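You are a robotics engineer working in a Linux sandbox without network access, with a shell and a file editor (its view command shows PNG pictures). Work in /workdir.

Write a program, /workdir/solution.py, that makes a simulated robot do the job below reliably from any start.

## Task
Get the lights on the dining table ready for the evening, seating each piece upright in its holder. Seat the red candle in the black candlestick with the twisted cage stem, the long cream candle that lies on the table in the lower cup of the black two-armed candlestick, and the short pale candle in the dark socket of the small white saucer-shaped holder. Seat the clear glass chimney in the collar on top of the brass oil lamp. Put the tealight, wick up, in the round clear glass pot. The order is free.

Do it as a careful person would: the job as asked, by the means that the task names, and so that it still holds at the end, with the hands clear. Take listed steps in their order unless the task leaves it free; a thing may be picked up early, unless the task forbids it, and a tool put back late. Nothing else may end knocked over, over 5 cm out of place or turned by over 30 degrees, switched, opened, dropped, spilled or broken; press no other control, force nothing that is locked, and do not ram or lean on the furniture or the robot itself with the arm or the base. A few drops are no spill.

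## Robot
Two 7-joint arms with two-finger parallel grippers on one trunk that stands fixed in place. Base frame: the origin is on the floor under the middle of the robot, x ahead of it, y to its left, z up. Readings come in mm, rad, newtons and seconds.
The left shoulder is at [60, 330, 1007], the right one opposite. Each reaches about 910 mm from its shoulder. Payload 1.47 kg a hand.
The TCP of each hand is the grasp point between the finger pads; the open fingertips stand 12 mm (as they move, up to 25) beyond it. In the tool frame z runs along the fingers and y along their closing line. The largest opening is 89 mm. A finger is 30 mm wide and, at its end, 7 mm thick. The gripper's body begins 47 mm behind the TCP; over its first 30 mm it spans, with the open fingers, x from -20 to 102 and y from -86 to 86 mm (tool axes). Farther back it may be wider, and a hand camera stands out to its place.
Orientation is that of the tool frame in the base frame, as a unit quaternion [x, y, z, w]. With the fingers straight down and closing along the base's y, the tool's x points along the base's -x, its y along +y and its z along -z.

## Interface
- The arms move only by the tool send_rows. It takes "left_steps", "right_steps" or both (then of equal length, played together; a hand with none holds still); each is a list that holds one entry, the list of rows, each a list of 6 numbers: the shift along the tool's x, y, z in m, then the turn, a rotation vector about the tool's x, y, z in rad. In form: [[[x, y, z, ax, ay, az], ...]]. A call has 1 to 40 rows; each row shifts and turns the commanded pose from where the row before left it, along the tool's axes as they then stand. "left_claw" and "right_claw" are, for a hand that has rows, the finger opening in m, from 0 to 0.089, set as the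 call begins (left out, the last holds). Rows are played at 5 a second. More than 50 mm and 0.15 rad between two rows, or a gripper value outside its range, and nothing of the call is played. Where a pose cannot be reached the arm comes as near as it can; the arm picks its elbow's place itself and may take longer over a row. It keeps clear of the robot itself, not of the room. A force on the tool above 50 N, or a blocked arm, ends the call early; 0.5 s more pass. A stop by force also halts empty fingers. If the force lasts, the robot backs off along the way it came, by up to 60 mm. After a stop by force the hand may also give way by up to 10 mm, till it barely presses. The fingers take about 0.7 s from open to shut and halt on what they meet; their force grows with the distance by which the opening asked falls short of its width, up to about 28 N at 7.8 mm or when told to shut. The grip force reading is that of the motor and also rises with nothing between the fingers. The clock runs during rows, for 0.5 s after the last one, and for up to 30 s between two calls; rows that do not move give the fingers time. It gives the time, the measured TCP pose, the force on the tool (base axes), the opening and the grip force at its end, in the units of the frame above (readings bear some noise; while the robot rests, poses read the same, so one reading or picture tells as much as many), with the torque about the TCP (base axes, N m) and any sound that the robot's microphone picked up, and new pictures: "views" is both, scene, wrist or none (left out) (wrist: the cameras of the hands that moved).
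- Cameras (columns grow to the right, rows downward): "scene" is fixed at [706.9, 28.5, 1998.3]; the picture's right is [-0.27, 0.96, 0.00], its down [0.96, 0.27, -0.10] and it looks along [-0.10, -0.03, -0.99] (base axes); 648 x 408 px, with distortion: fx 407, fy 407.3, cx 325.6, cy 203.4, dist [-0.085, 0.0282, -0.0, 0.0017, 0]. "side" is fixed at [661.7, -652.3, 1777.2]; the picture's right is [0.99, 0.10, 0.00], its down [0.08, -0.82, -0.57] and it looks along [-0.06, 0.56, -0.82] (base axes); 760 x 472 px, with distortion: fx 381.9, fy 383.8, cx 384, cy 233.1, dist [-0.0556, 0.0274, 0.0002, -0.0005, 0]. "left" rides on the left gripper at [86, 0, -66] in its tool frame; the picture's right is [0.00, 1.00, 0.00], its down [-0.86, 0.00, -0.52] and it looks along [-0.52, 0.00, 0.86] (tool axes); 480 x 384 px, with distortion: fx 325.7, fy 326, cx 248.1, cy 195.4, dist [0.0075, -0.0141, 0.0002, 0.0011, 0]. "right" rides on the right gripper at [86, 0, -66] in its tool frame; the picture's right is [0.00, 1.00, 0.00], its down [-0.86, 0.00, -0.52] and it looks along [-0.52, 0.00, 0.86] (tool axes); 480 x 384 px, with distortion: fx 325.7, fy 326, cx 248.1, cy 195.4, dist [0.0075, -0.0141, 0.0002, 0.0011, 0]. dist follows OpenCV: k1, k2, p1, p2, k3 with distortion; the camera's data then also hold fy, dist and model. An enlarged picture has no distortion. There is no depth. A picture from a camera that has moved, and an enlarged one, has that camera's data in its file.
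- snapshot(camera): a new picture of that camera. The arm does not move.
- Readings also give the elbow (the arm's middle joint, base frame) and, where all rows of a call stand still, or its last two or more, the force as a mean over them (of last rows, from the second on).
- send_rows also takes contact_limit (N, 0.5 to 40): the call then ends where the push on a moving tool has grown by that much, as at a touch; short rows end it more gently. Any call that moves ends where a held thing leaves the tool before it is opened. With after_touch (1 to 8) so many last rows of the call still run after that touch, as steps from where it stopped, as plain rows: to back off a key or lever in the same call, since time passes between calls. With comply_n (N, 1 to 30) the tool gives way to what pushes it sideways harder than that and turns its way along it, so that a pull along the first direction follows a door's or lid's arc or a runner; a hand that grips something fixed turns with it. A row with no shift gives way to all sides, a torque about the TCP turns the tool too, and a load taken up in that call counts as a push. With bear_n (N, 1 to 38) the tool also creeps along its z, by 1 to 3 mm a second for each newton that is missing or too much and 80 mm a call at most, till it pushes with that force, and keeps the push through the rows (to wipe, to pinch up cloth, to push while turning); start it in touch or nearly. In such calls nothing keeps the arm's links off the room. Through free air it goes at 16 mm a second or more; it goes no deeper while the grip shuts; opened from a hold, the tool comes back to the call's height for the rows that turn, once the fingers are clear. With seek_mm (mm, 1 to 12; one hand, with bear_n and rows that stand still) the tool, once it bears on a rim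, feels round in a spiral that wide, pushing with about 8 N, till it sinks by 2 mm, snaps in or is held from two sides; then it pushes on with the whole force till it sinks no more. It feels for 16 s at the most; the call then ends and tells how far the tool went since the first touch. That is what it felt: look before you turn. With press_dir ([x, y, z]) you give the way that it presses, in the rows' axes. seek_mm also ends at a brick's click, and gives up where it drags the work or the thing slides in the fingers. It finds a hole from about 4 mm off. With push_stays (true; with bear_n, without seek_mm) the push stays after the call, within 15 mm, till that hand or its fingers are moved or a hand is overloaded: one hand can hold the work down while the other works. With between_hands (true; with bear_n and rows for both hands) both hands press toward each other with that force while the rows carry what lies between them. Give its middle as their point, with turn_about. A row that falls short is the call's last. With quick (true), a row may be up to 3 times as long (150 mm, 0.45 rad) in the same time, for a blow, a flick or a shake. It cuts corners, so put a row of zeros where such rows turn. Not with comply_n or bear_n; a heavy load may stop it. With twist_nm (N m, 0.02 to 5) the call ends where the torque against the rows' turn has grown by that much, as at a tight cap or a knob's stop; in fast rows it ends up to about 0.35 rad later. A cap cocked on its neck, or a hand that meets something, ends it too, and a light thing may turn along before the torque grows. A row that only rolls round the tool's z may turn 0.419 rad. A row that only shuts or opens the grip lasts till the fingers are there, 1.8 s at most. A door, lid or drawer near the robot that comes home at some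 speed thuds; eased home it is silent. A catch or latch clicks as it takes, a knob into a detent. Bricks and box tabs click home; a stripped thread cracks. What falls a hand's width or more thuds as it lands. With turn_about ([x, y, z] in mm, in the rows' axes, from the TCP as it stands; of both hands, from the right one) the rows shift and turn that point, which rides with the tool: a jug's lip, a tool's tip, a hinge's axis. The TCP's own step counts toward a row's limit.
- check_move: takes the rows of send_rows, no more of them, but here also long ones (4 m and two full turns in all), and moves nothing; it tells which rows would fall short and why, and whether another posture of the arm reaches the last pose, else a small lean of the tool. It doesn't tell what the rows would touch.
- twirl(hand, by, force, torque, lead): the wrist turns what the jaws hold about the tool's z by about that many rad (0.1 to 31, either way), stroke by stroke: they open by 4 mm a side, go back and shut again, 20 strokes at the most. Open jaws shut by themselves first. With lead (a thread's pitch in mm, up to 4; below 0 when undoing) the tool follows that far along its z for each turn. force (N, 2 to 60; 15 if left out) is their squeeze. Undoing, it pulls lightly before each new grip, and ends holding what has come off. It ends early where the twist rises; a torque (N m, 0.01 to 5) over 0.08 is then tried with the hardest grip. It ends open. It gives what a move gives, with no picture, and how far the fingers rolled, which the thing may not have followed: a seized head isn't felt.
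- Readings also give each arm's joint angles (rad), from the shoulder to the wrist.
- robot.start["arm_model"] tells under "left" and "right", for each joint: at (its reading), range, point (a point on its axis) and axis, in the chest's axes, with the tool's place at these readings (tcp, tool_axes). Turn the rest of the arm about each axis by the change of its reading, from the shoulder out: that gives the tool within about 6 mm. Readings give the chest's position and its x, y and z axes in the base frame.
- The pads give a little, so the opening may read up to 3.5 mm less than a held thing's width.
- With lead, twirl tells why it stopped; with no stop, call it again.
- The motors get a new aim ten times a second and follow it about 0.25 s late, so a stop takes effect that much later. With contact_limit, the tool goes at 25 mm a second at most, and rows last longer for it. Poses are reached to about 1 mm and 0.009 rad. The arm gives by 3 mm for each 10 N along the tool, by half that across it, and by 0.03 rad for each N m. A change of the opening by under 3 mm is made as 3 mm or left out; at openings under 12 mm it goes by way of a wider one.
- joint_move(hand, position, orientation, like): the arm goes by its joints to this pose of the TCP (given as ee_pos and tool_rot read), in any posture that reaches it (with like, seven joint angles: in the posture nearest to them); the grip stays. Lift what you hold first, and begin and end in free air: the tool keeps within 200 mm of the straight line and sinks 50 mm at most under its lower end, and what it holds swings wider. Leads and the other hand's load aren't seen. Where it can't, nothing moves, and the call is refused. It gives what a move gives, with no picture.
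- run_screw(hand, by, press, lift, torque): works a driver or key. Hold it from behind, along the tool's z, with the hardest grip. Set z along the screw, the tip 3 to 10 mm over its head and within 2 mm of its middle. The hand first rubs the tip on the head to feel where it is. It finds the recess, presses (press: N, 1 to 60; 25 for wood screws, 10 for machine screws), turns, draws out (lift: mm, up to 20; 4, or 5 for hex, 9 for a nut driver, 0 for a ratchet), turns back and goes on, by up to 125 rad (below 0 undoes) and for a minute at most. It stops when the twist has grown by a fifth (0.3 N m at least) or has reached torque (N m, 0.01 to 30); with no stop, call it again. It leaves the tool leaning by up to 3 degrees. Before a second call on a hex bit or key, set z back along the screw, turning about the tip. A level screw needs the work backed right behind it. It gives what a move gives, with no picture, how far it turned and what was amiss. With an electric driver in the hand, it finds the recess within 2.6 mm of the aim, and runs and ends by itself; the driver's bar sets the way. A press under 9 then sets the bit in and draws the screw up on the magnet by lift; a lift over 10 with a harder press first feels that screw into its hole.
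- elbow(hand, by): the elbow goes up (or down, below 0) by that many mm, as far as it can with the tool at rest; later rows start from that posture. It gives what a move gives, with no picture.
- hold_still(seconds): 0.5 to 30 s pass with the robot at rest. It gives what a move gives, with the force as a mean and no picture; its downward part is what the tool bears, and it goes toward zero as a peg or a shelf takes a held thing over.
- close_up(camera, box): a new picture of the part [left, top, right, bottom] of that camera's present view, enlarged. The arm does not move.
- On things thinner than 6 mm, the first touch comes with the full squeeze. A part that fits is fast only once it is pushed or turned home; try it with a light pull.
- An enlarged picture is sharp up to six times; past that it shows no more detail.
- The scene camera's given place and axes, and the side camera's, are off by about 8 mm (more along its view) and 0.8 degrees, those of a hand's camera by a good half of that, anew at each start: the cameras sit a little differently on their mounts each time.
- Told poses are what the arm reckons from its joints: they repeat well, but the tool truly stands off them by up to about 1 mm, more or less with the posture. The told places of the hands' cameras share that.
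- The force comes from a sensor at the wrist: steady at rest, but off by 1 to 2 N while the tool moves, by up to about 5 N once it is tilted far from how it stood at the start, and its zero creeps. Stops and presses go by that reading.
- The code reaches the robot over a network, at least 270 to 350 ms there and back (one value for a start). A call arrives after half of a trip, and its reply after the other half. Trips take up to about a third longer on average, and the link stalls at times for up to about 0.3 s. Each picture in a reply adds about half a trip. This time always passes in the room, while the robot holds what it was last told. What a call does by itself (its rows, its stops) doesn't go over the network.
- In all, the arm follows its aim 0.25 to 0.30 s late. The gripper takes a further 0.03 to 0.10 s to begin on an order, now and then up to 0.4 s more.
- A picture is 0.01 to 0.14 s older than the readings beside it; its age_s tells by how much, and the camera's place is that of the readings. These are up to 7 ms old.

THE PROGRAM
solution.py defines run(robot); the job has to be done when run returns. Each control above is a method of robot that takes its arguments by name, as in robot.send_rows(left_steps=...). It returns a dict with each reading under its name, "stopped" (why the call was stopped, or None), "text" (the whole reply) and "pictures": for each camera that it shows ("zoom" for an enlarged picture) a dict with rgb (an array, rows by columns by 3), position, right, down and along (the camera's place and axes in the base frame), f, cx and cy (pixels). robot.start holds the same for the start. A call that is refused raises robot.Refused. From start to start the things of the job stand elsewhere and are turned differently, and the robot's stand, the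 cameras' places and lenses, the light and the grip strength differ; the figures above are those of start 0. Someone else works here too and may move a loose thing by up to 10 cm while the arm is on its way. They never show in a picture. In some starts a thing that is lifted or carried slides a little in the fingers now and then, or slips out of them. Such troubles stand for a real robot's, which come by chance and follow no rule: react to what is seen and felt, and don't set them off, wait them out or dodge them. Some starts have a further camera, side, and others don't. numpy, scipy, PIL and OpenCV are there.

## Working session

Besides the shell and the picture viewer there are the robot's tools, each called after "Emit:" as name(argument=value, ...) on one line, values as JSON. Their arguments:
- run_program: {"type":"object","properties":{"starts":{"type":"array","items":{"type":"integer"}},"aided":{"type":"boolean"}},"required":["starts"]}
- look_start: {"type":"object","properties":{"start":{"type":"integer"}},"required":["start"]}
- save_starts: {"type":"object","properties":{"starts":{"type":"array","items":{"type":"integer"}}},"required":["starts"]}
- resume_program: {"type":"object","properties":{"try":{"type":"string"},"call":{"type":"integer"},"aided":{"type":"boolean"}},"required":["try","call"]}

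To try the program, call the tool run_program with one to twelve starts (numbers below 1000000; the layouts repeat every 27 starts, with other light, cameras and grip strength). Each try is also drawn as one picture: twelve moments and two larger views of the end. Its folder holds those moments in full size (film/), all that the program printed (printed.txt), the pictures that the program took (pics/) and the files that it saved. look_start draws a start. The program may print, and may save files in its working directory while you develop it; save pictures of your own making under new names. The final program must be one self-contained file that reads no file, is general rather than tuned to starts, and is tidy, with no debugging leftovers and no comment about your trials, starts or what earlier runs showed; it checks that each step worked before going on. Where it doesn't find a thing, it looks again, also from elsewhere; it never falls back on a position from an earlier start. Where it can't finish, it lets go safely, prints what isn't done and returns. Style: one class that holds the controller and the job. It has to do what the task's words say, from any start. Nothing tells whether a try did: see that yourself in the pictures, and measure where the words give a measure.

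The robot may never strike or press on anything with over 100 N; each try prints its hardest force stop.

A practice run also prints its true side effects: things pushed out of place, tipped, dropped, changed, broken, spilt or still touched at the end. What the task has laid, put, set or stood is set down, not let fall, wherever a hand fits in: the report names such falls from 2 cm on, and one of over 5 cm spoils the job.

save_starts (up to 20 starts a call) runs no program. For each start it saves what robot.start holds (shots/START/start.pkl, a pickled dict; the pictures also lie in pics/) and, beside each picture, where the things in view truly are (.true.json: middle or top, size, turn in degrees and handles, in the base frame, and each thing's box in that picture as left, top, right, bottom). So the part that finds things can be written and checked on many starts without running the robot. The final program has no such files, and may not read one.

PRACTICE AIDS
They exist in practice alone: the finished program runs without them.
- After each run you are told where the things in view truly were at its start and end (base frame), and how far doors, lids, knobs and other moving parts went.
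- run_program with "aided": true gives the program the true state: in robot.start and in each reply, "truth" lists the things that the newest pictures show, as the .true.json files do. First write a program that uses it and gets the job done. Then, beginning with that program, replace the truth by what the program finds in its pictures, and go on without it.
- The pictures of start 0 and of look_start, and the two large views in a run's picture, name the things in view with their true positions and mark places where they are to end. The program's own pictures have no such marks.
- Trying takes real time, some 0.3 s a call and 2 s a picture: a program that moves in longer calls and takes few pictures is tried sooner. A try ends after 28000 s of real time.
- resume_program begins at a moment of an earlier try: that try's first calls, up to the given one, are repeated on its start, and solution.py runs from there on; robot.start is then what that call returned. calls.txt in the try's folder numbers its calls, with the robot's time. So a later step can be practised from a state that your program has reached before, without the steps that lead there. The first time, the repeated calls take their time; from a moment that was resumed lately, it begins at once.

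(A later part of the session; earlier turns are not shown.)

```bash
cd /workdir && cat rv.py dev.py stub.py build.py; cat src/3a_view.py
```

```text
"""Rebuild the views of a measure call from a try's pictures and states."""
import pickle,json,glob,sys,numpy as np,cv2
from core import *
from off import Fake
from rp import draw
np.set_printoptions(precision=2,suppress=True,linewidth=200)
def states(run):
    f=open(f'runs/{run}/states.pkl','rb'); S={}
    try:
        while True: n,b=pickle.load(f); S[n]=pickle.loads(b)
    except EOFError: return S
def pics(run):
    """call number -> picture file"""
    calls=[int(l.split()[0]) for l in open(f'runs/{run}/calls.txt') if l.split()[-1] in('snapshot','close_up')]
    fs=sorted((f for f in glob.glob(f'runs/{run}/pics/*.json') if '/000_' not in f and 'true' not in f),key=lambda f:int(f.split('/')[-1].split('_')[0]))
    assert len(fs)==len(calls),(len(fs),len(calls)); return dict(zip(calls,fs))
def pic(f): return dict(json.load(open(f)),rgb=cv2.imread(f[:-4]+'png')[...,::-1].copy())
START=pickle.load(open('shots/0/start.pkl','rb'))
def setup(run,S,P,n,hand,cls=TableLights):
    """Job and views for the measure whose own picture is call n."""
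    j=cls(Fake(START))
    for k,v in S[n].items(): setattr(j,k,pickle.loads(pickle.dumps(v)))
    j.bias={h:(np.zeros(3),np.eye(3)) for h in HANDS}; A,B=pic(P[n]),pic(P[n+1]); o=OTHER[hand]
    tcp,axes=j.tool_of(j.make_view(hand,A))
    j.state[hand+'_ee_pos']=tcp; j.state[hand+'_tool_rot']=Rotation.from_matrix(axes).as_quat(); j.state[hand+'_finger_gap']=j.held[hand]['width']
    j.state[o+'_joint angles']=REST; j.state[hand+'_joint angles']=j.postures(hand,[(tcp,axes)],REST,load=None,skip='lamp',touch='lamp')[0][0]
    j.state[o+'_finger_gap']=89.
    return j,[j.make_view(hand,A),j.make_view(o,B)]
if __name__=='__main__':
    run='050_start144'; S=states(run); P=pics(run); ims=[]
    for n in (50,53,58,70,83,101):
        j,V=setup(run,S,P,n,'left'); f0=j.things['lamp']['foot'].copy(); before=dict(j.things['lamp'])
        r=j.measure('left',V); res,sc,sh,sl,shift=j.debug
        print(n,r,f0,'->',j.things['lamp']['foot'],'logged',S[n+2]['things']['lamp']['foot'],round(sc,2),round(sh,2),sl,[(round(q[0],2),round(q[1],2)) for q in res])
        v=V[1]; v['rgb']=v['rgb']*1.6*(0.5+0.5*j.usable(v,'lamp',j.seat_of('chimney')))[...,None]
        im=draw(j,v,{'lamp':j.things['lamp'],'chimney':j.carried('left')},3); h,w=im.shape[:2]; ims.append(im[:560,w//2-240:w//2+240])
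    cv2.imwrite('v/b144.png',np.vstack([np.hstack(ims[:3]),np.hstack(ims[3:])]))
import sys,time,traceback,pickle
from core import *
from rec import Rec
from off import NAMES
np.set_printoptions(precision=2,suppress=True,linewidth=200)
class Dev(TableLights):
    tru={}; t0=0
    def call(s,control,**kw):
        if not hasattr(s,'sf'): s.sf=open('states.pkl','wb')
        pickle.dump((s.robot.n+1,pickle.dumps({k:getattr(s,k) for k in ('things','held','mounts','bias','table','table_edge','seated','setbacks','doubted','handled')})),s.sf); s.sf.flush()
        r=super().call(control,**kw)
        if r.get('stopped'): s.pr('  stopped',control,r['stopped'][:75])
        if r.get('sound') or 'sound' in r['text'].lower(): s.pr('  SOUND',[l for l in r['text'].split('\n') if 'sound' in l.lower()])
        for t in r.get('truth') or []:
            n=NAMES.get(t['name'],t['name']); p=np.array(t.get('top',t.get('centre',[0,0,0])),float)
            if n=='spare candle': n='red candle' if np.linalg.norm(p-s.mid('red candle'))<np.linalg.norm(p-s.mid('cream candle')) else 'cream candle'
            if n not in CLEAR or (n=='pot' and 'top' not in t): continue
            if n in s.tru and n in s.things and n in s.standing() and s.state['t']>s.t0+.5 and np.linalg.norm(s.tru[n][0]-p)>4: s.pr('  TRUTH moved',n,s.tru[n][0],p,t.get('tilt',0),t.get('yaw',0))
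            s.tru[n]=(p,t.get('tilt',0),t.get('yaw',0))
        return r
    def mid(s,n):
        for h,l in s.held.items():
            if l and l['name']==n: return s.middle(n,s.carried(h))
        if n in s.things: return s.middle(n,s.things[n])
        return s.tru[n][0] if n in s.tru else np.array([0 if n=='red candle' else 1300,0,0])
    def dump(s,tag,views):
        from rp import draw
        T={**s.things,**{l['name']:s.carried(h) for h,l in s.held.items() if l}}
        cv2.imwrite(f'{tag}{s.robot.n:03}.jpg',np.hstack([draw(s,v,T) for v in views]))
    def pr(s,*a): print(f"[{s.robot.n} {s.state['t']:.0f}s]",*a,flush=True,file=s.out)
    out=None
    def step(s,name):
        try: return super().step(name)
        except RuntimeError as e: s.pr('!!',name,e); raise
    def err(s,n):
        if n not in s.tru or n not in s.things: return ''
        return (s.mid(n)+(HOLDERS[n]['seat']*UP if n in HOLDERS else 0)-s.tru[n][0]).round(1),s.tru[n][1]
    def relocate(s,n,views,hand=None):
        r=super().relocate(n,views,hand); s.pr(' relocate',n,r,np.array(s.refine(n,s.things[n],views,hand)[:2]),s.err(n)); return r
    def take(s,name,hand,style,joints):
        s.pr('take',name,hand,np.degrees(style[0]).round(),style[1],np.degrees(style[2]).round(),joints); r=super().take(name,hand,style,joints); s.pr(' took',r,s.gap(hand)); return r
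    def measure(s,hand,views):
        r=super().measure(hand,views); n=s.held[hand]['name']; res,sc,sh,sl,shift=s.debug
        s.pr(' measure',r,np.array([q[0] for q in res]),round(sh,2),sl[:3],shift,'| off',s.carried(hand)['foot']-s.seat_of(n),'err',*s.err(n),s.err(PIECES[n]['holder'])[0]); return r
    def lower(s,hand):
        r=super().lower(hand); s.pr(' lower',round(r,1),s.state[hand+'_contact_force']); return r
    def find_in_holder(s,n,views,hand=None):
        s.debug=None; r=super().find_in_holder(n,views,hand)
        if s.debug and (r or hand): sc,seen,t=s.debug; s.pr(' in_holder',n,bool(r),round(sc,2),round(seen,1),t['foot']-s.seat_of(n),t['axis'][:2],s.tru.get(n))
        return r
    def lay_down(s,hand): s.pr('lay down',hand); super().lay_down(hand)
    def look_around(s,w):
        super().look_around(w); s.t0=s.t0 or s.state['t']; s.pr('looked',round(s.table,1),s.table_edge,'missing',s.doubted)
    def plan_direct(s,*a):
        r=super().plan_direct(*a); s.pr('direct',a[0],r and (round(r[0],2),r[1])); return r
    def plan_relay(s,*a):
        r=super().plan_relay(*a); s.pr('relay',r and (round(r[0],2),r[1])); return r
def run(robot):
    Dev.tru={}; Dev.out=open('dev.txt','w'); Dev(Rec(robot)).run()

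class Flip(Dev):
    """Turns the tealight upside down, forgets it, and then does the tealight's part of the job."""
    blind=False
    def relocate(s,n,views,hand=None): return False if s.blind else super().relocate(n,views,hand)
    def watch(s,views):
        if not s.blind: super().watch(views)
    def release(s,hand,thing):
        s.pr(' release at',s.middle('tealight',s.carried(hand)),s.carried(hand)['axis'],s.tru.get('tealight')); super().release(hand,thing); s.pr(' released',s.middle('tealight',thing),s.tru.get('tealight'))
    def run(s):
        s.look_around(CLEAR); s.blind=True
        t=s.things['tealight']; s.things['tealight']=dict(t,foot=t['foot']+15*UP,axis=-UP)
        for _ in range(2): s.attempt(s.step,'tealight')
        s.blind=False; s.things.pop('tealight'); s.doubted.add('tealight'); s.pr('---- flipped',s.tru['tealight'])
        for _ in range(8):
            if 'tealight' not in s.seated: s.attempt(s.step,'tealight')
        s.let_go(); print(s.seated,s.tru['tealight'])
class Tea(Dev):
    """Only the tealight's part of the job."""
    def shift(s,hand,legs,*a,**k):
        r=super().shift(hand,legs,*a,**k)
        if 'pot' in s.handled and not s.held[hand] and 'tealight' not in s.handled: s.pr('   shift',s.gap(hand),s.state[hand+'_contact_force'],s.tru.get('pot'))
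        return r
    def release(s,hand,thing):
        s.pr(' release, true',s.tru.get('tealight')); super().release(hand,thing)
    def run(s):
        s.look_around(CLEAR)
        for _ in range(12):
            if 'tealight' not in s.seated: s.attempt(s.step,'tealight')
        s.let_go(); print(s.seated)
class Pinch(Dev):
    def pinch(self, angle, side, lean, ahead=5, deep=18):
        way, outward = heading(angle), heading(angle + side * np.pi / 2)
        wall = unit(UP + 0.135 * outward)
        axes = tool_frame(np.cos(lean) * way - np.sin(lean) * wall, wall)
        corner = self.things["pot"]["foot"] + HOLDERS["pot"]["rim"] * UP + 57.5 * outward - deep * wall + ahead * way
        return corner - axes @ [-15, 0, fingertip(0)], axes
    def run(s):
        s.look_around(CLEAR); h='right'; s.set_fingers(h,PINCH_GAP); rng=np.random.default_rng(int(s.tru['pot'][0][1])%100)
        for lean,deep,ahead in [(30,18,5),(30,18,12),(30,18,18),(30,12,5),(30,12,12),(40,14,0),(40,14,6),(40,14,12)]:
          for side in (1,-1,1):
            p0,_,y0=s.tru['pot']; s.things['pot']['foot'][:2]=p0[:2]
            st=(s.bearing(h,'pot')+side*rng.uniform(0,.5),side,np.radians(lean),ahead,deep); tcp,axes=s.pinch(*st)
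            j,c=s.postures(h,[(tcp,axes)],REST,gap=26,load=None,skip='pot',touch='pot')
            if not np.isfinite(c[0]): s.pr('no',st); continue
            try:
                s.travel_to(h,(tcp+60*UP,axes),j[0]); s.glide_freely(h,(tcp,axes),row=5); s.photograph('scene'); s.set_fingers(h,0); s.photograph('scene')
                p1,tl,y1=s.tru['pot']; way=heading(st[0]); out=heading(st[0]+side*np.pi/2)
                s.pr(f"lean {lean} deep {deep} ahead {ahead} side {side:2} facet {(np.degrees(st[0])+side*90-y0)%90:3.0f} -> along {(p1-p0)@way:5.1f} out {(p1-p0)@out:5.1f} up {(p1-p0)[2]} yaw {side*((y1-y0+180)%360-180):4.0f} tilt {tl} gap {s.gap(h)}")
                s.set_fingers(h,PINCH_GAP); s.shift(h,[(60*UP,12)]); s.photograph('scene')
            except RuntimeError as e: s.pr(e); s.shift(h,[(60*UP,12)])
class Halt(Exception): pass
class First(Dev):
    """Stops at the first trouble."""
    def find(s,n,views,around=None,hand=None):
        r=super().find(n,views,around,hand)
        if around is None: s.pr('  find',n,round(r[0],2),r[1] and r[1]['foot'])
        return r
    def survey(s,shift):
        if s.things: raise Halt()
        return super().survey(shift)
    def attempt(s,*a):
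        if not super().attempt(*a): raise Halt()
        return True
    def run(s):
        with suppress(Halt): super().run()
class Topple(Dev):
    """Takes the chimney, lets it topple on the table, forgets it and then seats it."""
    def run(s):
        s.look_around(CLEAR); n='chimney'
        for _ in range(4):
            if not any(s.held.values()): s.attempt(s.step,n)
        h=next(h for h,l in s.held.items() if l); load=s.held[h]
        s.park(OTHER[h])
        fake=dict(load); import core
        src=open('/workdir/core.py').read(); a=src.index('    def plan_rest('); b=src.index('    def plan_relay(')
        import textwrap; ns=dict(vars(core)); exec(textwrap.dedent(src[a:b]).replace('lying = "candle" in name or','lying = True or').replace('cost + 1.5 * again','cost + s_rand(len(cost))'),ns)
        rng=np.random.default_rng(int(abs(s.things['lamp']['foot'][1]))); ns['s_rand']=lambda k: rng.uniform(0,6,k)
        s.plan_rest=lambda *a: ns['plan_rest'](s,*a)
        s.lay_down(h); del s.plan_rest
        s.things.pop(n); s.doubted.add(n); s.park(h); s.photograph('scene'); s.pr('---- toppled',s.tru[n])
        for _ in range(10):
            if n not in s.seated: s.attempt(s.step,n)
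        s.let_go(); print(s.seated,s.tru[n])
class Drop(Dev):
    """Lets the tealight fall on the table again and again."""
    def plan(s): return eval(open('/workdir/drops.txt').read())
    def trial(s,h,lean,along,xo,H,how,rng):
        p,tl,y0=s.tru['tealight']; b=s.bearing(h,'tealight')+rng.uniform(-.3,.3); way=heading(b); side=heading(b+np.pi/2); L=np.radians(lean)
        axes=tool_frame(np.cos(L)*way-np.sin(L)*UP,UP+way); e=rng.normal(0,.8,2)
        mid=np.array([p[0],p[1],s.table+7.5])+e[0]*way+e[1]*side
        tcp=mid+(along-7.5)*UP-axes@[xo,0,fingertip(37)]
        s.set_fingers(h,54)
        if s.far:
            j,c=s.postures(h,[(tcp+40*UP,axes)],REST,gap=54,load=None,skip='tealight',touch='tealight'); s.travel_to(h,(tcp+40*UP,axes),j[0]); s.far=False
        else: s.glide(h,(tcp+25*UP,axes),row=15)
        s.glide(h,(tcp,axes),row=8); s.set_fingers(h,0); g=s.gap(h)
        if g<30: s.pr('missed'); s.shift(h,[(40*UP,12)]); return
        back=(s.home-mid)*(1,1,0); back*=min(1,30/np.linalg.norm(back))
        s.shift(h,[((H-2)*UP+back,10)]); s.shift(h,[(2*UP,1)])
        p1,t1,y1=s.tru['tealight']
        Z=[0.0]*6
        if how[0]=='w': s.set_fingers(h,g+how[1])
        elif how[0]=='a':
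            for x in how[1:]: s.set_fingers(h,x)
            how=(*how,'fell' if s.tru['tealight'][0][2]<p1[2]-3 else 'held')
        elif how[0]=='twirl': s.call('twirl',hand=h,by=0.1,force=how[1])
        elif how[0]=='rest': s.call('hold_still',seconds=1.0); s.set_fingers(h,g+how[1])
        elif how[0]=='two': s.set_fingers(h,g-how[2]); s.set_fingers(h,g+how[1])
        s.set_fingers(h,54)
        p2,t2,y2=s.tru['tealight']; d=p2-p1
        s.pr(f"DROP {lean} {along} {xo} {H} {'_'.join(map(str,how))} | gap {g} h {p1[2]-767:.0f} tilt0 {t1} ahead {d@way:.1f} side {d@side:.1f} yaw {(y2-y1+180)%360-180:.0f} tilt {t2}")
    def run(s):
        s.look_around(CLEAR); h='right'; s.home=s.tru['tealight'][0].copy(); rng=np.random.default_rng(int(abs(s.home[1]))); s.far=True
        s.photograph('scene')
        for args in s.plan():
            if s.tru['tealight'][1]>10:
                s.shift(h,[(80*UP,12)]); s.things.pop('tealight'); s.doubted.add('tealight'); s.handled.add('tealight')
                for _ in range(7):
                    s.attempt(s.step,'tealight')
                    if s.tru['tealight'][1]<10 and not any(s.held.values()): break
                else: return
                s.park('left'); s.photograph('scene'); s.far=True
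            s.things['tealight']['foot'][:2]=s.tru['tealight'][0][:2]
            keep=s.things.pop('tealight'); s.things['tealight']=keep; s.t0=1e9
            s.trial(h,*args,rng)
        s.shift(h,[(80*UP,12)])
class Toss(Drop):
    """Seats the long pieces, then lets the tealight fall on the table again and again and rights it by the real code."""
    def survey(s,shift):
        V=super().survey(shift)
        if 'tealight' in s.handled:
            pickle.dump(dict(views=[{**{k:x for k,x in v.items() if k!='log'},'rgb':v['rgb'].round().astype(np.uint8)} for v in V],tru=dict(s.tru),
                state={k:getattr(s,k) for k in ('things','held','mounts','bias','table','table_edge','seated','setbacks','doubted','handled')}),open(f'surv{s.robot.n:04}.pkl','wb'))
        return V
    def find(s,n,views,around=None,hand=None):
        r=super().find(n,views,around,hand)
        if around is None and n in s.handled: s.pr('  find',n,round(r[0],2),r[1] and (s.middle(n,r[1]),r[1]['axis']),s.tru[n])
        return r
    def run(s):
        s.robot._f=open('/dev/null','wb')
        s.look_around(CLEAR); n='tealight'
        for name in list(PIECES)[:4] if s.first else ():
            for _ in range(12):
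                if name not in s.seated: s.attempt(s.step,name)
        h='right'; rng=np.random.default_rng(int(abs(s.tru[n][0][1]))); s.far=True; s.park('left'); s.park(h); s.photograph('scene'); s.handled.add(n)
        for args in s.plan():
            if s.tru[n][1]>10:
                s.shift(h,[(80*UP,12)]); s.things.pop(n); s.doubted.add(n); s.setbacks[n]=0
                while s.setbacks[n]<MOST_SETBACKS:
                    if not s.attempt(s.step,n): s.setbacks[n]+=1
                    if s.tru[n][1]<10 and not any(s.held.values()): break
                else: s.pr('RECOVERY FAILED',s.tru[n]); return
                s.pr('RECOVERED',s.setbacks[n]); s.park('left'); s.photograph('scene'); s.far=True
            s.things[n]=dict(foot=np.array([*s.tru[n][0][:2],s.table]),axis=UP,way=UP); s.t0=1e9
            for _ in range(100):
                s.home=np.array([rng.uniform(s.table_edge+70,760),rng.uniform(-490,-330),767])
                if s.distance_to(s.standing(n),np.linspace(s.home,s.tru[n][0],8)[:-1]+20*UP).min()>75: break
            else: s.home=s.tru[n][0]+[-1,0,0]
            try: s.trial(h,*args,rng)
            except RuntimeError as e: s.pr('trial',e); return
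        s.shift(h,[(80*UP,12)])
class Toss2(Toss): first=False
Toss.first=True
class InPot(Toss):
    """Resumed just after the tealight has been let go in the pot."""
    def __init__(s,robot):
        st=pickle.load(open('/workdir/shots/177/start.pkl','rb')); robot.start={**st,**{k:v for k,v in robot.start.items() if k!='pictures'}}; super().__init__(robot)
    def run(s):
        n='tealight'; W=[s.photograph('right'),*s.overview()]; s.shift('right',[(150*UP,15)]); s.shift('right',[(np.array([-250.,-50,60]),25)])
        V=s.calibrate(s.survey(SURVEY_SHIFTS[0])); s.table_edge=s.find_table_edge(V); W=[s.corrected(v,s.mounts[v['camera']]) for v in W]
        for h in HOLDERS: s.put(h,s.find(h,V)[1])
        s.pr(s.things['pot'],s.tru)
        for U,h in ((W,'right'),(V,None)): s.find_in_holder(n,U,h); s.pr(s.debug)
        pickle.dump(dict(views=[{**{k:x for k,x in v.items() if k!='log'},'rgb':v['rgb'].round().astype(np.uint8)} for v in W+V],tru=dict(s.tru),
                state={k:getattr(s,k) for k in ('things','held','mounts','bias','table','table_edge','seated','setbacks','doubted','handled')}),open('inpot.pkl','wb'))
class Tilt(InPot):
    def glide(s,hand,pose,*a,**k):
        r=super().glide(hand,pose,*a,**k); s.pr('   glide',s.gap(hand),s.state[hand+'_contact_force'],s.tru.get('pot'),s.tru.get('tealight')); return r
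    def plan_pinching(s,m):
        r=super().plan_pinching(m); s.pr('pinch',r); return r
    def run(s):
        n='tealight'; D=pickle.load(open('/workdir/runs/040_start177/inpot.pkl','rb'))
        for k,v in D['state'].items(): setattr(s,k,v)
        s.seated=set(PIECES)-{n}; s.doubted=set(); s.handled=set(PIECES)|{'pot'}
        for p in s.seated: s.things[p]=dict(foot=s.seat_of(p),axis=UP,way=UP)
        s.things[n]=dict(foot=s.seat_of(n),axis=UP,way=UP)
        s.attempt(s.confirm,n,[s.photograph('right'),*s.overview()],'right'); s.pr(s.things.get(n),s.doubted,s.tru[n])
        while n not in s.seated and s.setbacks[n]<MOST_SETBACKS:
            if not s.attempt(s.step,n): s.setbacks[n]+=1
        s.let_go(); print(s.seated,s.tru[n])
class Pour(Toss):
    """Resumed with the tealight tipped in the pot."""
    def __init__(s,robot):
        import os; k=open('/workdir/resume.txt').read().strip()
        st=pickle.load(open(f'/workdir/shots/{k}/start.pkl','rb')); robot.start={**st,**{k:v for k,v in robot.start.items() if k!='pictures'}}; super().__init__(robot)
    def glide(s,hand,pose,*a,**k):
        r=super().glide(hand,pose,*a,**k)
        if s.gap(hand)<15 and not s.held[hand]: s.pr('   glide',s.gap(hand),s.state[hand+'_contact_force'],s.tru.get('pot'),s.tru.get('tealight'))
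        return r
    def plan_pinching(s,*a):
        r=super().plan_pinching(*a); s.pr('pinch',r); return r
    def run(s):
        n='tealight'; s.robot._f=open('/dev/null','wb'); s.shift('right',[(max(960-s.pose('right')[0][2],5)*UP,15)]); s.shift('right',[(np.array([-250.,-50,60]),25)])
        V=s.calibrate(s.survey(SURVEY_SHIFTS[0])); s.table_edge=s.find_table_edge(V)
        for h in HOLDERS: s.put(h,s.find(h,V)[1])
        s.seated=set(PIECES)-{n}; s.doubted=set(); s.handled=set(PIECES); s.t0=1e9
        for p in s.seated: s.things[p]=dict(foot=s.seat_of(p),axis=UP,way=UP)
        s.put(n,s.find(n,V)[1]); s.pr(s.things[n],s.tru[n]); s.finish()
    def finish(s):
        n='tealight'
        for _ in range(2):
            s.setbacks[n]=0
            for _ in range(24):
                if n not in s.seated and s.setbacks[n]<MOST_SETBACKS and not s.attempt(s.step,n): s.setbacks[n]+=1
        s.let_go(); print(s.seated,s.tru[n],s.tru['pot'])
class Pour2(Pour):
    """The whole job, then the pot is emptied by force and the tealight seated again."""
    def __init__(s,robot): Dev.__init__(s,robot); s.robot._f=open('/dev/null','wb'); s.quiet=True
    def pr(s,*a):
        if not s.quiet: super().pr(*a)
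    def glide(s,hand,pose,*a,**k):
        t=s.tru.get('tealight'); r=Dev.glide(s,hand,pose,*a,**k)
        if s.gap(hand)<15 and not s.held[hand] and t[0][2]>772 and s.tru['tealight'][0][2]<780 and t[0][2]>800: s.pr('   out',t,s.tru['pot'],s.tru['tealight'])
        return r
    def relocate(s,n,views,hand=None): return TableLights.relocate(s,n,views,hand)
    def run(s):
        TableLights.run(s); s.quiet=False; s.t0=1e9
        for _ in range(2):
            if 'tealight' not in s.seated: break
            s.pr('---- pour',s.tru['pot']); s.seated.discard('tealight'); s.things['tealight']=dict(foot=s.seat_of('tealight')+15*UP,axis=-UP,way=UP)
            w=s.watch; s.watch=lambda v:None; s.attempt(s.step,'tealight'); del s.watch; s.pr('poured',s.tru['pot'],s.tru['tealight']); s.finish()
class Tea40(Tea):
    def grasp_styles(s,n,t): return super().grasp_styles(n,t)[-1:]
def run(robot):
    Dev.tru={}; Dev.out=open('dev.txt','w'); globals()[open('/workdir/mode.txt').read().strip()](Rec(robot)).run()
import sys; sys.path.insert(0,'/workdir')
from dev import run
import glob
text=''.join(open(f).read() for f in sorted(glob.glob('/workdir/src/*.py')))
open('/workdir/core.py','w').write(text)
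open('/workdir/final.py','w').write(''.join(l for l in text.splitlines(True) if 'self.debug' not in l))
    # ---------------------------------------------------------------- pictures

    def make_view(self, camera, picture):
        """A picture with its lens, its told place and the pixels that the robot itself hides."""
        left, _, right = np.linalg.svd(np.column_stack([picture[key] for key in ("right", "down", "along")]))
        rgb = cv2.GaussianBlur(picture["rgb"].astype(np.float32), (0, 0), 0.7)
        view = dict(camera=camera, told=(np.array(picture["position"], float), left @ right), rgb=rgb,
                    focal=np.array([picture["f"], picture.get("fy", picture["f"])]),
                    centre=np.array([picture["cx"], picture["cy"]]), dist=picture.get("dist", np.zeros(5)),
                    log=np.log(rgb + 6), hidden=np.zeros(rgb.shape[:2], np.uint8),
                    loads={load["name"]: self.carried(hand) for hand, load in self.held.items() if load})
        view = self.corrected(view, self.mounts[camera])
        for hand in HANDS:
            if hand == camera:
                self.hide_fingers(view, hand)
                continue
            centres, radii = self.arm_spheres(hand, self.joints(hand), self.gap(hand), None)
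            for centre, radius in zip(centres[0], radii):
                if (centre - view["at"]) @ view["axes"][:, 2] > 2 * radius:
                    self.paint(view, view["hidden"], centre + 1.15 * radius * self.ring(12) @ view["axes"].T)
        return view

    @staticmethod
    def corrected(view, mount):
        """The view with the camera shifted and turned from its told place, along its own axes."""
        at, axes = view["told"]
        return dict(view, at=at + axes @ mount[:3], axes=axes @ turned(mount[3:]))

    @staticmethod
    def tool_of(view):
        at, axes = view["told"]
        axes = axes @ LENS_AXES.T
        return at - axes @ LENS, axes

    @staticmethod
    def ring(count):
        angles = np.arange(count) * 2 * np.pi / count
        return np.column_stack([np.cos(angles), np.sin(angles), np.zeros(count)])

    @staticmethod
    def project(view, points):
        local = (points - view["at"]) @ view["axes"]
        flat = local[..., :2] / np.maximum(local[..., 2:], 5)
        if np.any(view["dist"]):
            k1, k2, p1, p2 = view["dist"][:4]
            square = np.minimum((flat ** 2).sum(-1, keepdims=True), 1.5)
            flat = flat * (1 + k1 * square + k2 * square ** 2 + 2 * flat.clip(-2, 2) @ [[p2], [p1]]) + square * [p2, p1]
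        return flat * view["focal"] + view["centre"]

    def paint(self, view, mask, points):
        """Mark the convex hull of these points in a mask."""
        points = points[(points - view["at"]) @ view["axes"][:, 2] > 10]
        if len(points) > 2:
            pixels = self.project(view, points).clip(-3000, 3000).round().astype(np.int32)
            cv2.fillConvexPoly(mask, cv2.convexHull(pixels), 1)

    def hide_fingers(self, view, hand):
        tcp, axes = self.tool_of(view)
        side, tip = self.gap(hand) / 2, fingertip(self.gap(hand))
        for sign in (1, -1):
            for ends in (((tip + 1.5, 9), (tip - 40, 15)), ((tip - 30, 24), (tip - 62, 48))):
                corners = [(x, sign * (side + y), z) for z, thick in ends for x in (-17, 17) for y in (-1, thick)]
                self.paint(view, view["hidden"], tcp + np.array(corners) @ axes.T)

    def photograph(self, camera, around=None):
        """A new view from a camera, enlarged to the part that holds these points if any are given."""
        if around is None:
            picture = self.call("snapshot", camera=camera)["pictures"][camera]
        else:
            whole = self.lenses[camera]
            if camera in HANDS:
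                tcp, axes = self.pose(camera)
                whole = self.corrected(dict(whole, told=(tcp + axes @ LENS, axes @ LENS_AXES)), self.mounts[camera])
            size = np.array(whole["rgb"].shape[1::-1])
            pixels = self.project(whole, np.array(around)).clip(0, size)
            half = np.maximum(np.ptp(pixels, axis=0) / 2, size / 10)
            middle = ((pixels.min(0) + pixels.max(0)) / 2).clip(half, size - half)
            box = [int(edge) for edge in (*(middle - half), *(middle + half))]
            picture = self.call("close_up", camera=camera, box=box)["pictures"]["zoom"]
        view = self.make_view(camera, picture)
        if camera in HANDS:
            tcp, axes = self.tool_of(view)
            twist = Rotation.from_matrix(axes) * Rotation.from_quat(self.state[camera + "_tool_rot"]).inv()
            self.bias[camera] = (tcp - self.state[camera + "_ee_pos"], twist.as_matrix())
        return view

    @staticmethod
    def sample(image, pixels):
        """The image's values at an array of pixel places."""
        flat = pixels.reshape(-1, 2).astype(np.float32)
        padded = np.resize(flat, (len(flat) // 1024 + 1, 1024, 2))
        values = cv2.remap(image, padded, None, cv2.INTER_LINEAR, borderMode=cv2.BORDER_CONSTANT)
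        return values.reshape(-1, *image.shape[2:])[:len(flat)].reshape(pixels.shape[:-1] + image.shape[2:])

    def table_points(self, low, high, step):
        x, y = np.meshgrid(np.arange(low[0], high[0], step), np.arange(low[1], high[1], step), indexing="ij")
        return np.stack([x, y, np.full(x.shape, self.table)], -1)
```

```bash
cd /workdir && cat src/4plan.py src/2move.py
```

```text
    # ---------------------------------------------------------------- planning

    def grasp(self, name, thing, style):
        """The tool pose on a piece for a style of grasp: (lean toward the foot, distance from it, heading).

        On a lying piece the heading is 0 for the camera on the foot's side, or half a turn for the other side.
        """
        lean, along, angle = style
        foot, axis = thing["foot"], thing["axis"]
        lying = rest_of(thing) == LYING
        if name == "tealight" and not lying:
            axes = tool_frame(np.cos(lean) * heading(angle) - np.sin(lean) * UP, UP + heading(angle))
            return self.middle(name, thing) + (along - 7.5) * UP - axes @ [-11, 0, fingertip(37)], axes
        inward, camera_side = (-UP, -np.cos(angle) * axis) if lying else (heading(angle), -axis)
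        axes = tool_frame(np.cos(lean) * tool_frame(axis, inward)[:, 0] - np.sin(lean) * axis, camera_side)
        tcp = foot + along * axis - 6 * axes[:, 2]
        corner = tcp[2] + fingertip(PIECES[name]["width"]) * axes[2, 2] - 15 * abs(axes[2, 0])
        return tcp + max(self.table + 2 - corner, 0) / axes[2, 2] * axes[:, 2] if corner < self.table + 2 else tcp, axes

    def grasp_styles(self, name, thing):
        """Ways to take a piece for seating it, grouped by how it then sits in the hand, each group with a cost."""
        lying = rest_of(thing) == LYING
        if name == "tealight" and lying:
            return [(0, [(np.radians(33), 7.5, np.pi)])]
        if name == "tealight":
            choices = [(68, 5, 0), (60, 5, 0.5), (78, 5, 0.8), (52, 5, 1.3), (44, 7, 2.6), (40, 8, 4)]
        elif name == "chimney":
            choices = [(42, 120, 0), (32, 120, 0.4), (50, 130, 0.6), (20, 125, 1)]
        else:
            choices = [(35, 75, 0), (28, 75, 0.2), (35, 60, 0.7), (20, 75, 0.8), (28, 100, 1.5)]
        headings = [0.0] if lying else np.radians(np.arange(-90, 91, 15))
        return [(cost, [(np.radians(lean), along, angle) for angle in headings]) for lean, along, cost in choices]

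    @staticmethod
    def load_in(name, thing, pose):
        """The piece as a load of a hand that grips it at this pose."""
        tcp, axes = pose
        return dict(name=name, foot=axes.T @ (thing["foot"] - tcp), axis=axes.T @ thing["axis"],
                    width=PIECES[name]["width"], sag=SAG * hangs(name, thing))

    @staticmethod
    def holding(load, foot, axis, toward):
        """The tool pose that holds the load at this foot and axis, with the fingers pointing that way."""
        axes = tool_frame(axis, toward) @ tool_frame(load["axis"], UP).T
        return foot - axes @ load["foot"], axes

    def seat_of(self, name):
        holder = PIECES[name]["holder"]
        return self.things[holder]["foot"] + HOLDERS[holder]["seat"] * UP

    def over_rim(self, load, angle, height, back=0.0):
        """The tool pose that holds the load upright over its holder's rim, with the fingers at this heading.

        The tealight is held a little beyond the pot's middle, where the hand gets in deepest.
        """
        holder = PIECES[load["name"]]["holder"]
        beyond = 10 * (holder == "pot") - back
        foot = self.things[holder]["foot"] + (HOLDERS[holder]["rim"] + height) * UP + beyond * heading(angle)
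        return self.holding(load, foot, UP, heading(angle))

    def before_rim(self, load, angle):
        """The tool pose from which a holder is approached."""
        return self.over_rim(load, angle, 40 + load["sag"], 70 + load["sag"])

    def bearing(self, hand, name):
        """The heading from a hand's shoulder to a thing."""
        x, y, _ = self.things[name]["foot"] - self.arms[hand]["point"][0]
        return np.arctan2(y, x)

    def plan_seating(self, hand, load, near):
        """(cost, heading, joint angles over the rim) of the best way to seat a load, or None."""
        holder = PIECES[load["name"]]["holder"]
        angles = self.bearing(hand, holder) + np.radians(np.arange(-48, 49, 8))
        room = dict(gap=load["width"] + PLAY, load=load, touch=holder)
        if holder == "pot":
            extra, depth, room["skip"] = 0, -58 * load["axis"][2], holder
        else:
            extra = 2 * np.maximum(0.8 - np.abs(angles - self.bearing(OTHER[hand], holder)), 0)
            depth = HOLDERS[holder]["rim"] - HOLDERS[holder]["seat"]
        above = [self.over_rim(load, angle, 25 + load["sag"]) for angle in angles]
        joints, cost = self.postures(hand, above, near, **room)
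        cost += extra
        for best in np.argsort(cost)[:6]:
            ends = self.over_rim(load, angles[best], -depth - 3), self.before_rim(load, angles[best])
            if np.isfinite(cost[best]) and all(self.line_is_free(hand, joints[best], above[best], end, **room)
                                               for end in ends):
                return cost[best], angles[best], joints[best]
        return None

    def can_seat(self, name):
        """Whether a hand could seat a piece, wherever it had got it from."""
        thing = dict(self.things[name], axis=UP)
        return any(self.plan_seating(hand, self.load_in(name, thing, self.grasp(name, thing, styles[0])), REST)
                   for hand, (_, styles) in product(HANDS, self.grasp_styles(name, thing)))

    def pinch(self, angle, side, lean):
        """The tool pose with the fingers astride the pot's wall, on its left or right as seen along a heading.

        The part of the pads that is below the rim is centred on the wall's bulge, so that the pot does not roll.
        """
        way, outward = heading(angle), heading(angle + side * np.pi / 2)
        wall = unit(UP + 0.135 * outward)
        axes = tool_frame(np.cos(lean) * way - np.sin(lean) * wall, wall)
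        rim = self.things["pot"]["foot"] + HOLDERS["pot"]["rim"] * UP + 57.5 * outward
        return rim + 18 * (way / np.tan(2 * lean) - wall) - axes @ [-15, 0, fingertip(0)], axes

    def pot_route(self, style, shift, roll):
        """Tool poses that lift the pot, carry it by this shift and then roll it over, its pinched side upward.

        It is swung a little about the vertical as it rolls, which keeps the wrist within its range.
        """
        (tcp, axes), lift = self.pinch(*style), (36 if roll else 6) * UP
        middle = self.things["pot"]["foot"] + HOLDERS["pot"]["rim"] / 2 * UP
        angles = style[1] * np.arange(0, roll + 0.1, 0.4)[:, None]
        turns = turned(-POUR_SWING * angles * UP) @ turned(angles * heading(style[0]))
        return [(tcp + lift, axes)] + [(middle + lift + shift + turn @ (tcp - middle), turn @ axes) for turn in turns]

    def pot_has_room(self, style, shift, roll):
        """Whether the table is free along the pot's route, and beyond its mouth if it is rolled over."""
        landing = shift + 60 * roll * heading(style[0] - style[1] * (np.pi / 2 + POUR_SWING * roll))
        track = self.things["pot"]["foot"] + 15 * UP + [shift / 2, shift, (shift + landing) / 2, landing]
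        free = self.distance_to(self.standing("pot", "tealight" if roll else None), track)
        return min(*free, *track[:, 0] - self.table_edge) > 64 and (not roll or np.linalg.norm(landing) > 130)

    def plan_pinching(self, distance, roll):
        """(cost, hand, style, joint angles, shift) to carry the pot this far, best toward a shoulder, or None."""
        room, plans = dict(gap=PINCH_GAP, load=None, skip="pot", touch="pot"), []
        for hand in HANDS:
            bearing = self.bearing(hand, "pot")
            styles = [(bearing + side * swing, side, lean)
                      for side, swing, lean in product((1, -1), (0, 0.25, 0.5), np.radians([30, 40, 50]))]
            joints, cost = self.postures(hand, [self.pinch(*style) for style in styles], REST, **room)
            plans += [(price + 5 * abs(turn), hand, style, near, -distance * heading(bearing + turn))
                      for style, near, price in zip(styles, joints, cost) if np.isfinite(price)
                      for turn in 0.6 * (np.arange(-4, 5) if roll else np.arange(-1, 2))]
        for cost, hand, style, near, shift in sorted(plans, key=lambda plan: plan[0]):
            tcp, axes = self.pinch(*style)
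            route = [(tcp + 60 * UP, axes), *self.pot_route(style, shift, roll), (tcp + shift + 60 * UP, axes)]
            if self.pot_has_room(style, shift, roll) and all(self.line_is_free(hand, near, *leg, **room)
                                                             for leg in zip(route, route[1:])):
                return cost, hand, style, near, shift
        return None

    def plan_taking(self, hand, name, thing, styles):
        """(cost, style, joint angles at the grasp) of the best of these grasps, or None."""
        poses = [self.grasp(name, thing, style) for style in styles]
        room = dict(gap=PIECES[name]["width"] + PLAY, load=None, skip=name, touch=name)
        joints, cost = self.postures(hand, poses, REST, **room)
        for best in np.argsort(cost)[:4]:
            tcp, axes = poses[best]
            ends = self.hover(name, thing, poses[best]), (tcp + (LIFT + SAG * hangs(name, thing)) * UP, axes)
            if np.isfinite(cost[best]) and all(self.line_is_free(hand, joints[best], poses[best], end, **room)
                                               for end in ends):
                return cost[best], styles[best], joints[best]
        return None

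    @staticmethod
    def hover(name, thing, pose, part=1.0):
        """The pose from which a grasp is approached, or a part of the way there."""
        tcp, axes = pose
        return tcp + part * (-130 * axes[:, 2] if hangs(name, thing) else 90 * unit(UP - 0.6 * axes[:, 2])), axes

    def plan_direct(self, name, thing):
        """The best (cost, hand, style, joint angles) to take a piece so that it can be seated, or None."""
        plans = []
        for hand, (extra, styles) in product(HANDS, self.grasp_styles(name, thing)):
            if plans and extra > min(plan[0] for plan in plans):
                continue
            taking = self.plan_taking(hand, name, thing, styles)
            seating = taking and self.plan_seating(
                hand, self.load_in(name, thing, self.grasp(name, thing, taking[1])), taking[2])
            if seating:
                plans.append((extra + taking[0] + seating[0], hand, *taking[1:]))
        return min(plans, key=lambda plan: plan[0], default=None)

    def plan_rest(self, hand, load, near):
        """(cost, thing, pose, joint angles) to put a load on the table where it is easy to take for seating.

        Candles are laid down. Anything else is stood up if the fingers point toward its foot, else laid down.
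        """
        name = load["name"]
        lying = "candle" in name or load["axis"][2] > -0.3
        places = self.table_points((self.table_edge + 65, -420), (self.table_edge + 260, 430), 40).reshape(-1, 3)
        turns = np.radians(np.arange(0, 360, 45) if lying else [-30, 30])
        feet, axes, ways = self.resting(name, np.repeat(places, len(turns), 0), np.tile(turns, len(places)),
                                        LYING if lying else STANDING)
        points = feet[:, None] + np.linspace(0, PIECES[name]["length"], 9)[:, None] * axes[:, None]
        free = self.distance_to(self.standing(name), points).min(1) - PIECES[name]["radius"]
        free = np.minimum(free, points[..., 0].min(1) - self.table_edge - 25)
        things = [dict(zip(POSE, pose)) for pose, room in zip(zip(feet, axes, ways), free) if room > 25]
        if not things:
            return None
        poses = [self.holding(load, thing["foot"], thing["axis"], -UP if lying else thing["way"]) for thing in things]
        now = self.forward(hand, near)
        effort = [np.linalg.norm(tcp - now[0][0]) / 300 + Rotation.from_matrix(now[1][0].T @ tool).magnitude() / 1.5
                  for tcp, tool in poses]
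        chosen = np.argsort(effort)[:200]
        room = dict(gap=load["width"] + PLAY, load=load, touch=name)
        joints, cost = self.postures(hand, [poses[k] for k in chosen], near, **room)
        cost += np.take(effort, chosen) / 2
        again = np.full(len(chosen), 8.0)
        for taker in HANDS if PIECES[name]["holder"] in self.things else ():
            for _, styles in self.grasp_styles(name, things[0]):
                grasps = [self.grasp(name, things[k], styles[len(styles) // 2]) for k in chosen]
                if self.plan_seating(taker, self.load_in(name, things[chosen[0]], grasps[0]), REST):
                    again = np.minimum(again, self.postures(taker, grasps, REST, gap=load["width"] + PLAY, load=None,
                                                            skip=name, touch=name)[1])
                    break
        for best in np.argsort(cost + 1.5 * again)[:6]:
            tcp, tool = poses[chosen[best]]
            above = tcp + (80 + load["sag"]) * UP, tool
            if np.isfinite(cost[best]) and self.line_is_free(hand, joints[best], (tcp, tool), above, **room):
                return cost[best] + again[best], things[chosen[best]], (tcp, tool), joints[best]
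        return None

    @staticmethod
    def relay_styles(name, thing):
        """Groups of ways to take a piece for putting it down elsewhere, each group with a cost.

        A tealight on its edge is stood up at once if it can be, and else first put down facing another way.
        """
        length, headings = PIECES[name]["length"], np.radians(np.arange(-120, 121, 8))
        if rest_of(thing) == STANDING:
            return [(0, list(product(np.radians([22, 30, 40, 55, 70, 85]), [max(length - 35, 5)], headings)))]
        if rest_of(thing) == UPTURNED:
            return [(0, list(product(np.radians([28, 33]), [6], headings)))]
        if name == "tealight":
            return [(0, list(product(np.radians([25, 33, 40]), [length / 2], [np.pi]))),
                    (20, list(product(np.radians([12, 0, -15, -30]), [length / 2], [0, np.pi])))]
        alongs = [110, 140] if name == "chimney" else length * np.array([0.5, 0.33, 0.67, 0.16, 0.84])
        return [(0, [(lean, along, np.pi * (lean < 0))
                     for lean, along in product(np.radians([5, 20, 40, -5, -20, -40]), alongs)])]

    def plan_relay(self, name, thing):
        """The best (cost, hand, style, joint angles) to take a piece only to put it down elsewhere, or None."""
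        plans = []
        for hand, (extra, styles) in product(HANDS, self.relay_styles(name, thing)):
            taking = self.plan_taking(hand, name, thing, styles)
            rest = taking and self.plan_rest(
                hand, self.load_in(name, thing, self.grasp(name, thing, taking[1])), taking[2])
            if rest and self.plan_direct(name, rest[1]):
                plans.append((extra + taking[0] + rest[0], hand, *taking[1:]))
        return min(plans, key=lambda plan: plan[0], default=None)

    def plan_watching(self, hand, angle):
        """Joint angles from which the other hand's camera sees a hand's load and its holder from the side.

        After setbacks the place varies, for another background.
        """
        load, watcher = self.held[hand], OTHER[hand]
        holder = PIECES[load["name"]]["holder"]
        rim = self.things[holder]["foot"] + HOLDERS[holder]["rim"] * UP
        arm, radii = self.arm_spheres(hand, self.joints(hand), self.gap(hand), None)
        poses, extra = [], []
        for swing, dip, distance, down in product((45, 60, 75, 90, 105), (22, 35, 48), (300, 400, 520), (UP, -UP)):
            way = heading(angle + np.radians(swing if watcher == "right" else -swing))
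            at = rim + 60 * UP + distance * (np.sin(np.radians(dip)) * UP - np.cos(np.radians(dip)) * way)
            targets = rim + np.array([0, 50, 140])[:, None, None] * UP
            lines = targets + np.linspace(65 / distance, 1, 25)[:, None] * (at - targets)
            open_air = np.minimum(self.distance_to(self.standing(), lines),
                                  (np.linalg.norm(lines[:, :, None] - arm[0], axis=3) - radii).min(2)).min(1)
            poses.append(self.camera_pose(at, rim + 60 * UP, down))
            extra.append(((swing - 90) / 35) ** 2 + ((dip - 32) / 25) ** 2 + distance / 400
                         + np.maximum(25 - open_air, 0) @ [0.08, 0.08, 0.03])
        extra += self.random.uniform(0, 1.5 * self.setbacks[load["name"]], len(extra))
        order = np.argsort(extra)
        joints, cost = self.postures(watcher, [poses[k] for k in order])
        cost += np.take(extra, order)
        if not np.isfinite(cost.min()):
            raise RuntimeError(f"the {watcher} hand finds no place to watch from")
        return joints[cost.argmin()]

    # ---------------------------------------------------------------- moving

    def call(self, control, **arguments):
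        """Use one of the robot's controls and keep its readings."""
        try:
            reply = getattr(self.robot, control)(**arguments)
        except self.robot.Refused as refusal:
            raise RuntimeError(f"{control} was refused: {refusal}") from refusal
        self.state.update(reply)
        return reply

    def check_hold(self, hand):
        """Notice when the load has left the fingers."""
        load = self.held[hand]
        if load and self.gap(hand) < 0.5 * load["width"]:
            self.held[hand] = None
            self.things.pop(load["name"])
            self.doubted.add(load["name"])
            raise RuntimeError(f"the {load['name']} slipped out of the fingers")

    def travel(self, hand, goal, pose=None):
        """Go through free air to these joint angles, ending exactly at the pose if one is given."""
        for margin, over_table in ((30, True), (15, True), (20, False), (8, False)):
            path = self.find_path(hand, goal, margin, over_table)
            if path is not None:
                break
        else:
            raise RuntimeError(f"there is no free way for the {hand} arm")
        splits = 0
        while path:
            tcp, tool = (part[0] for part in self.forward(hand, path[0])[:2])
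            if pose is not None and len(path) == 1:
                tcp, tool = pose
            try:
                reply = self.call("joint_move", hand=hand, position=tcp.tolist(), like=path[0].tolist(),
                                  orientation=Rotation.from_matrix(tool).as_quat().tolist())
            except RuntimeError:
                if splits == 6:
                    raise
                splits += 1
                path.insert(0, (self.joints(hand) + path[0]) / 2)
                continue
            path.pop(0)
            self.check_hold(hand)
            if reply["stopped"]:
                raise RuntimeError(f"the {hand} arm was stopped: {reply['stopped']}")

    def travel_to(self, hand, pose, near):
        """Go through free air to a pose, in the posture that is nearest to these joint angles."""
        joints, cost = self.inverse(hand, pose[0][None], pose[1][None], [near])
        if not np.isfinite(cost[0]):
            raise RuntimeError(f"the {hand} arm cannot reach its goal")
        self.travel(hand, joints[0], pose)

    def shift(self, hand, legs, twist=(0, 0, 0), **options):
        """Move the tool by (vector, row length) legs while it turns by a base-frame rotation vector."""
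        axes = self.pose(hand)[1]
        steps = []
        for vector, row in legs:
            count = int(np.ceil(max(np.linalg.norm(vector) / row, np.linalg.norm(twist) / len(legs) / 0.08, 1)))
            steps += [np.asarray(vector, float) / count] * count
        turn = axes.T @ twist / len(steps)
        rows = []
        for step in steps:
            rows.append([*(axes.T @ step / 1000).tolist(), *turn.tolist()])
            axes = axes @ turned(turn)
        for first in range(0, len(rows), 40):
            reply = self.call("send_rows", **{hand + "_steps": [rows[first:first + 40]]}, **options)
            self.check_hold(hand)
            if reply["stopped"]:
                return reply["stopped"]
        return None

    def glide(self, hand, pose, row=20.0, **options):
        """Move the tool straight to a pose; gives the reason if it was stopped."""
        tcp, axes = self.pose(hand)
        twist = Rotation.from_matrix(pose[1] @ axes.T).as_rotvec()
        return self.shift(hand, [(pose[0] - tcp, row)], twist, **options)

    def glide_freely(self, hand, pose, row=12.0):
        """Glide where nothing should be in the way."""
        stopped = self.glide(hand, pose, row, contact_limit=8)
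        if stopped:
            raise RuntimeError(f"the {hand} hand met something: {stopped}")

    def set_fingers(self, hand, gap):
        self.call("send_rows", **{hand + "_steps": [[[0.0] * 6] * 3], hand + "_claw": gap / 1000})

    def park(self, hand):
        goal = REST + [-0.15, 0, 0, 0, 0, 0, 0]
        goal[6] = np.clip(self.joints(hand)[6], -2, 2)
        if np.abs(self.joints(hand) - goal).max() > 0.1:
            self.travel(hand, goal)
```

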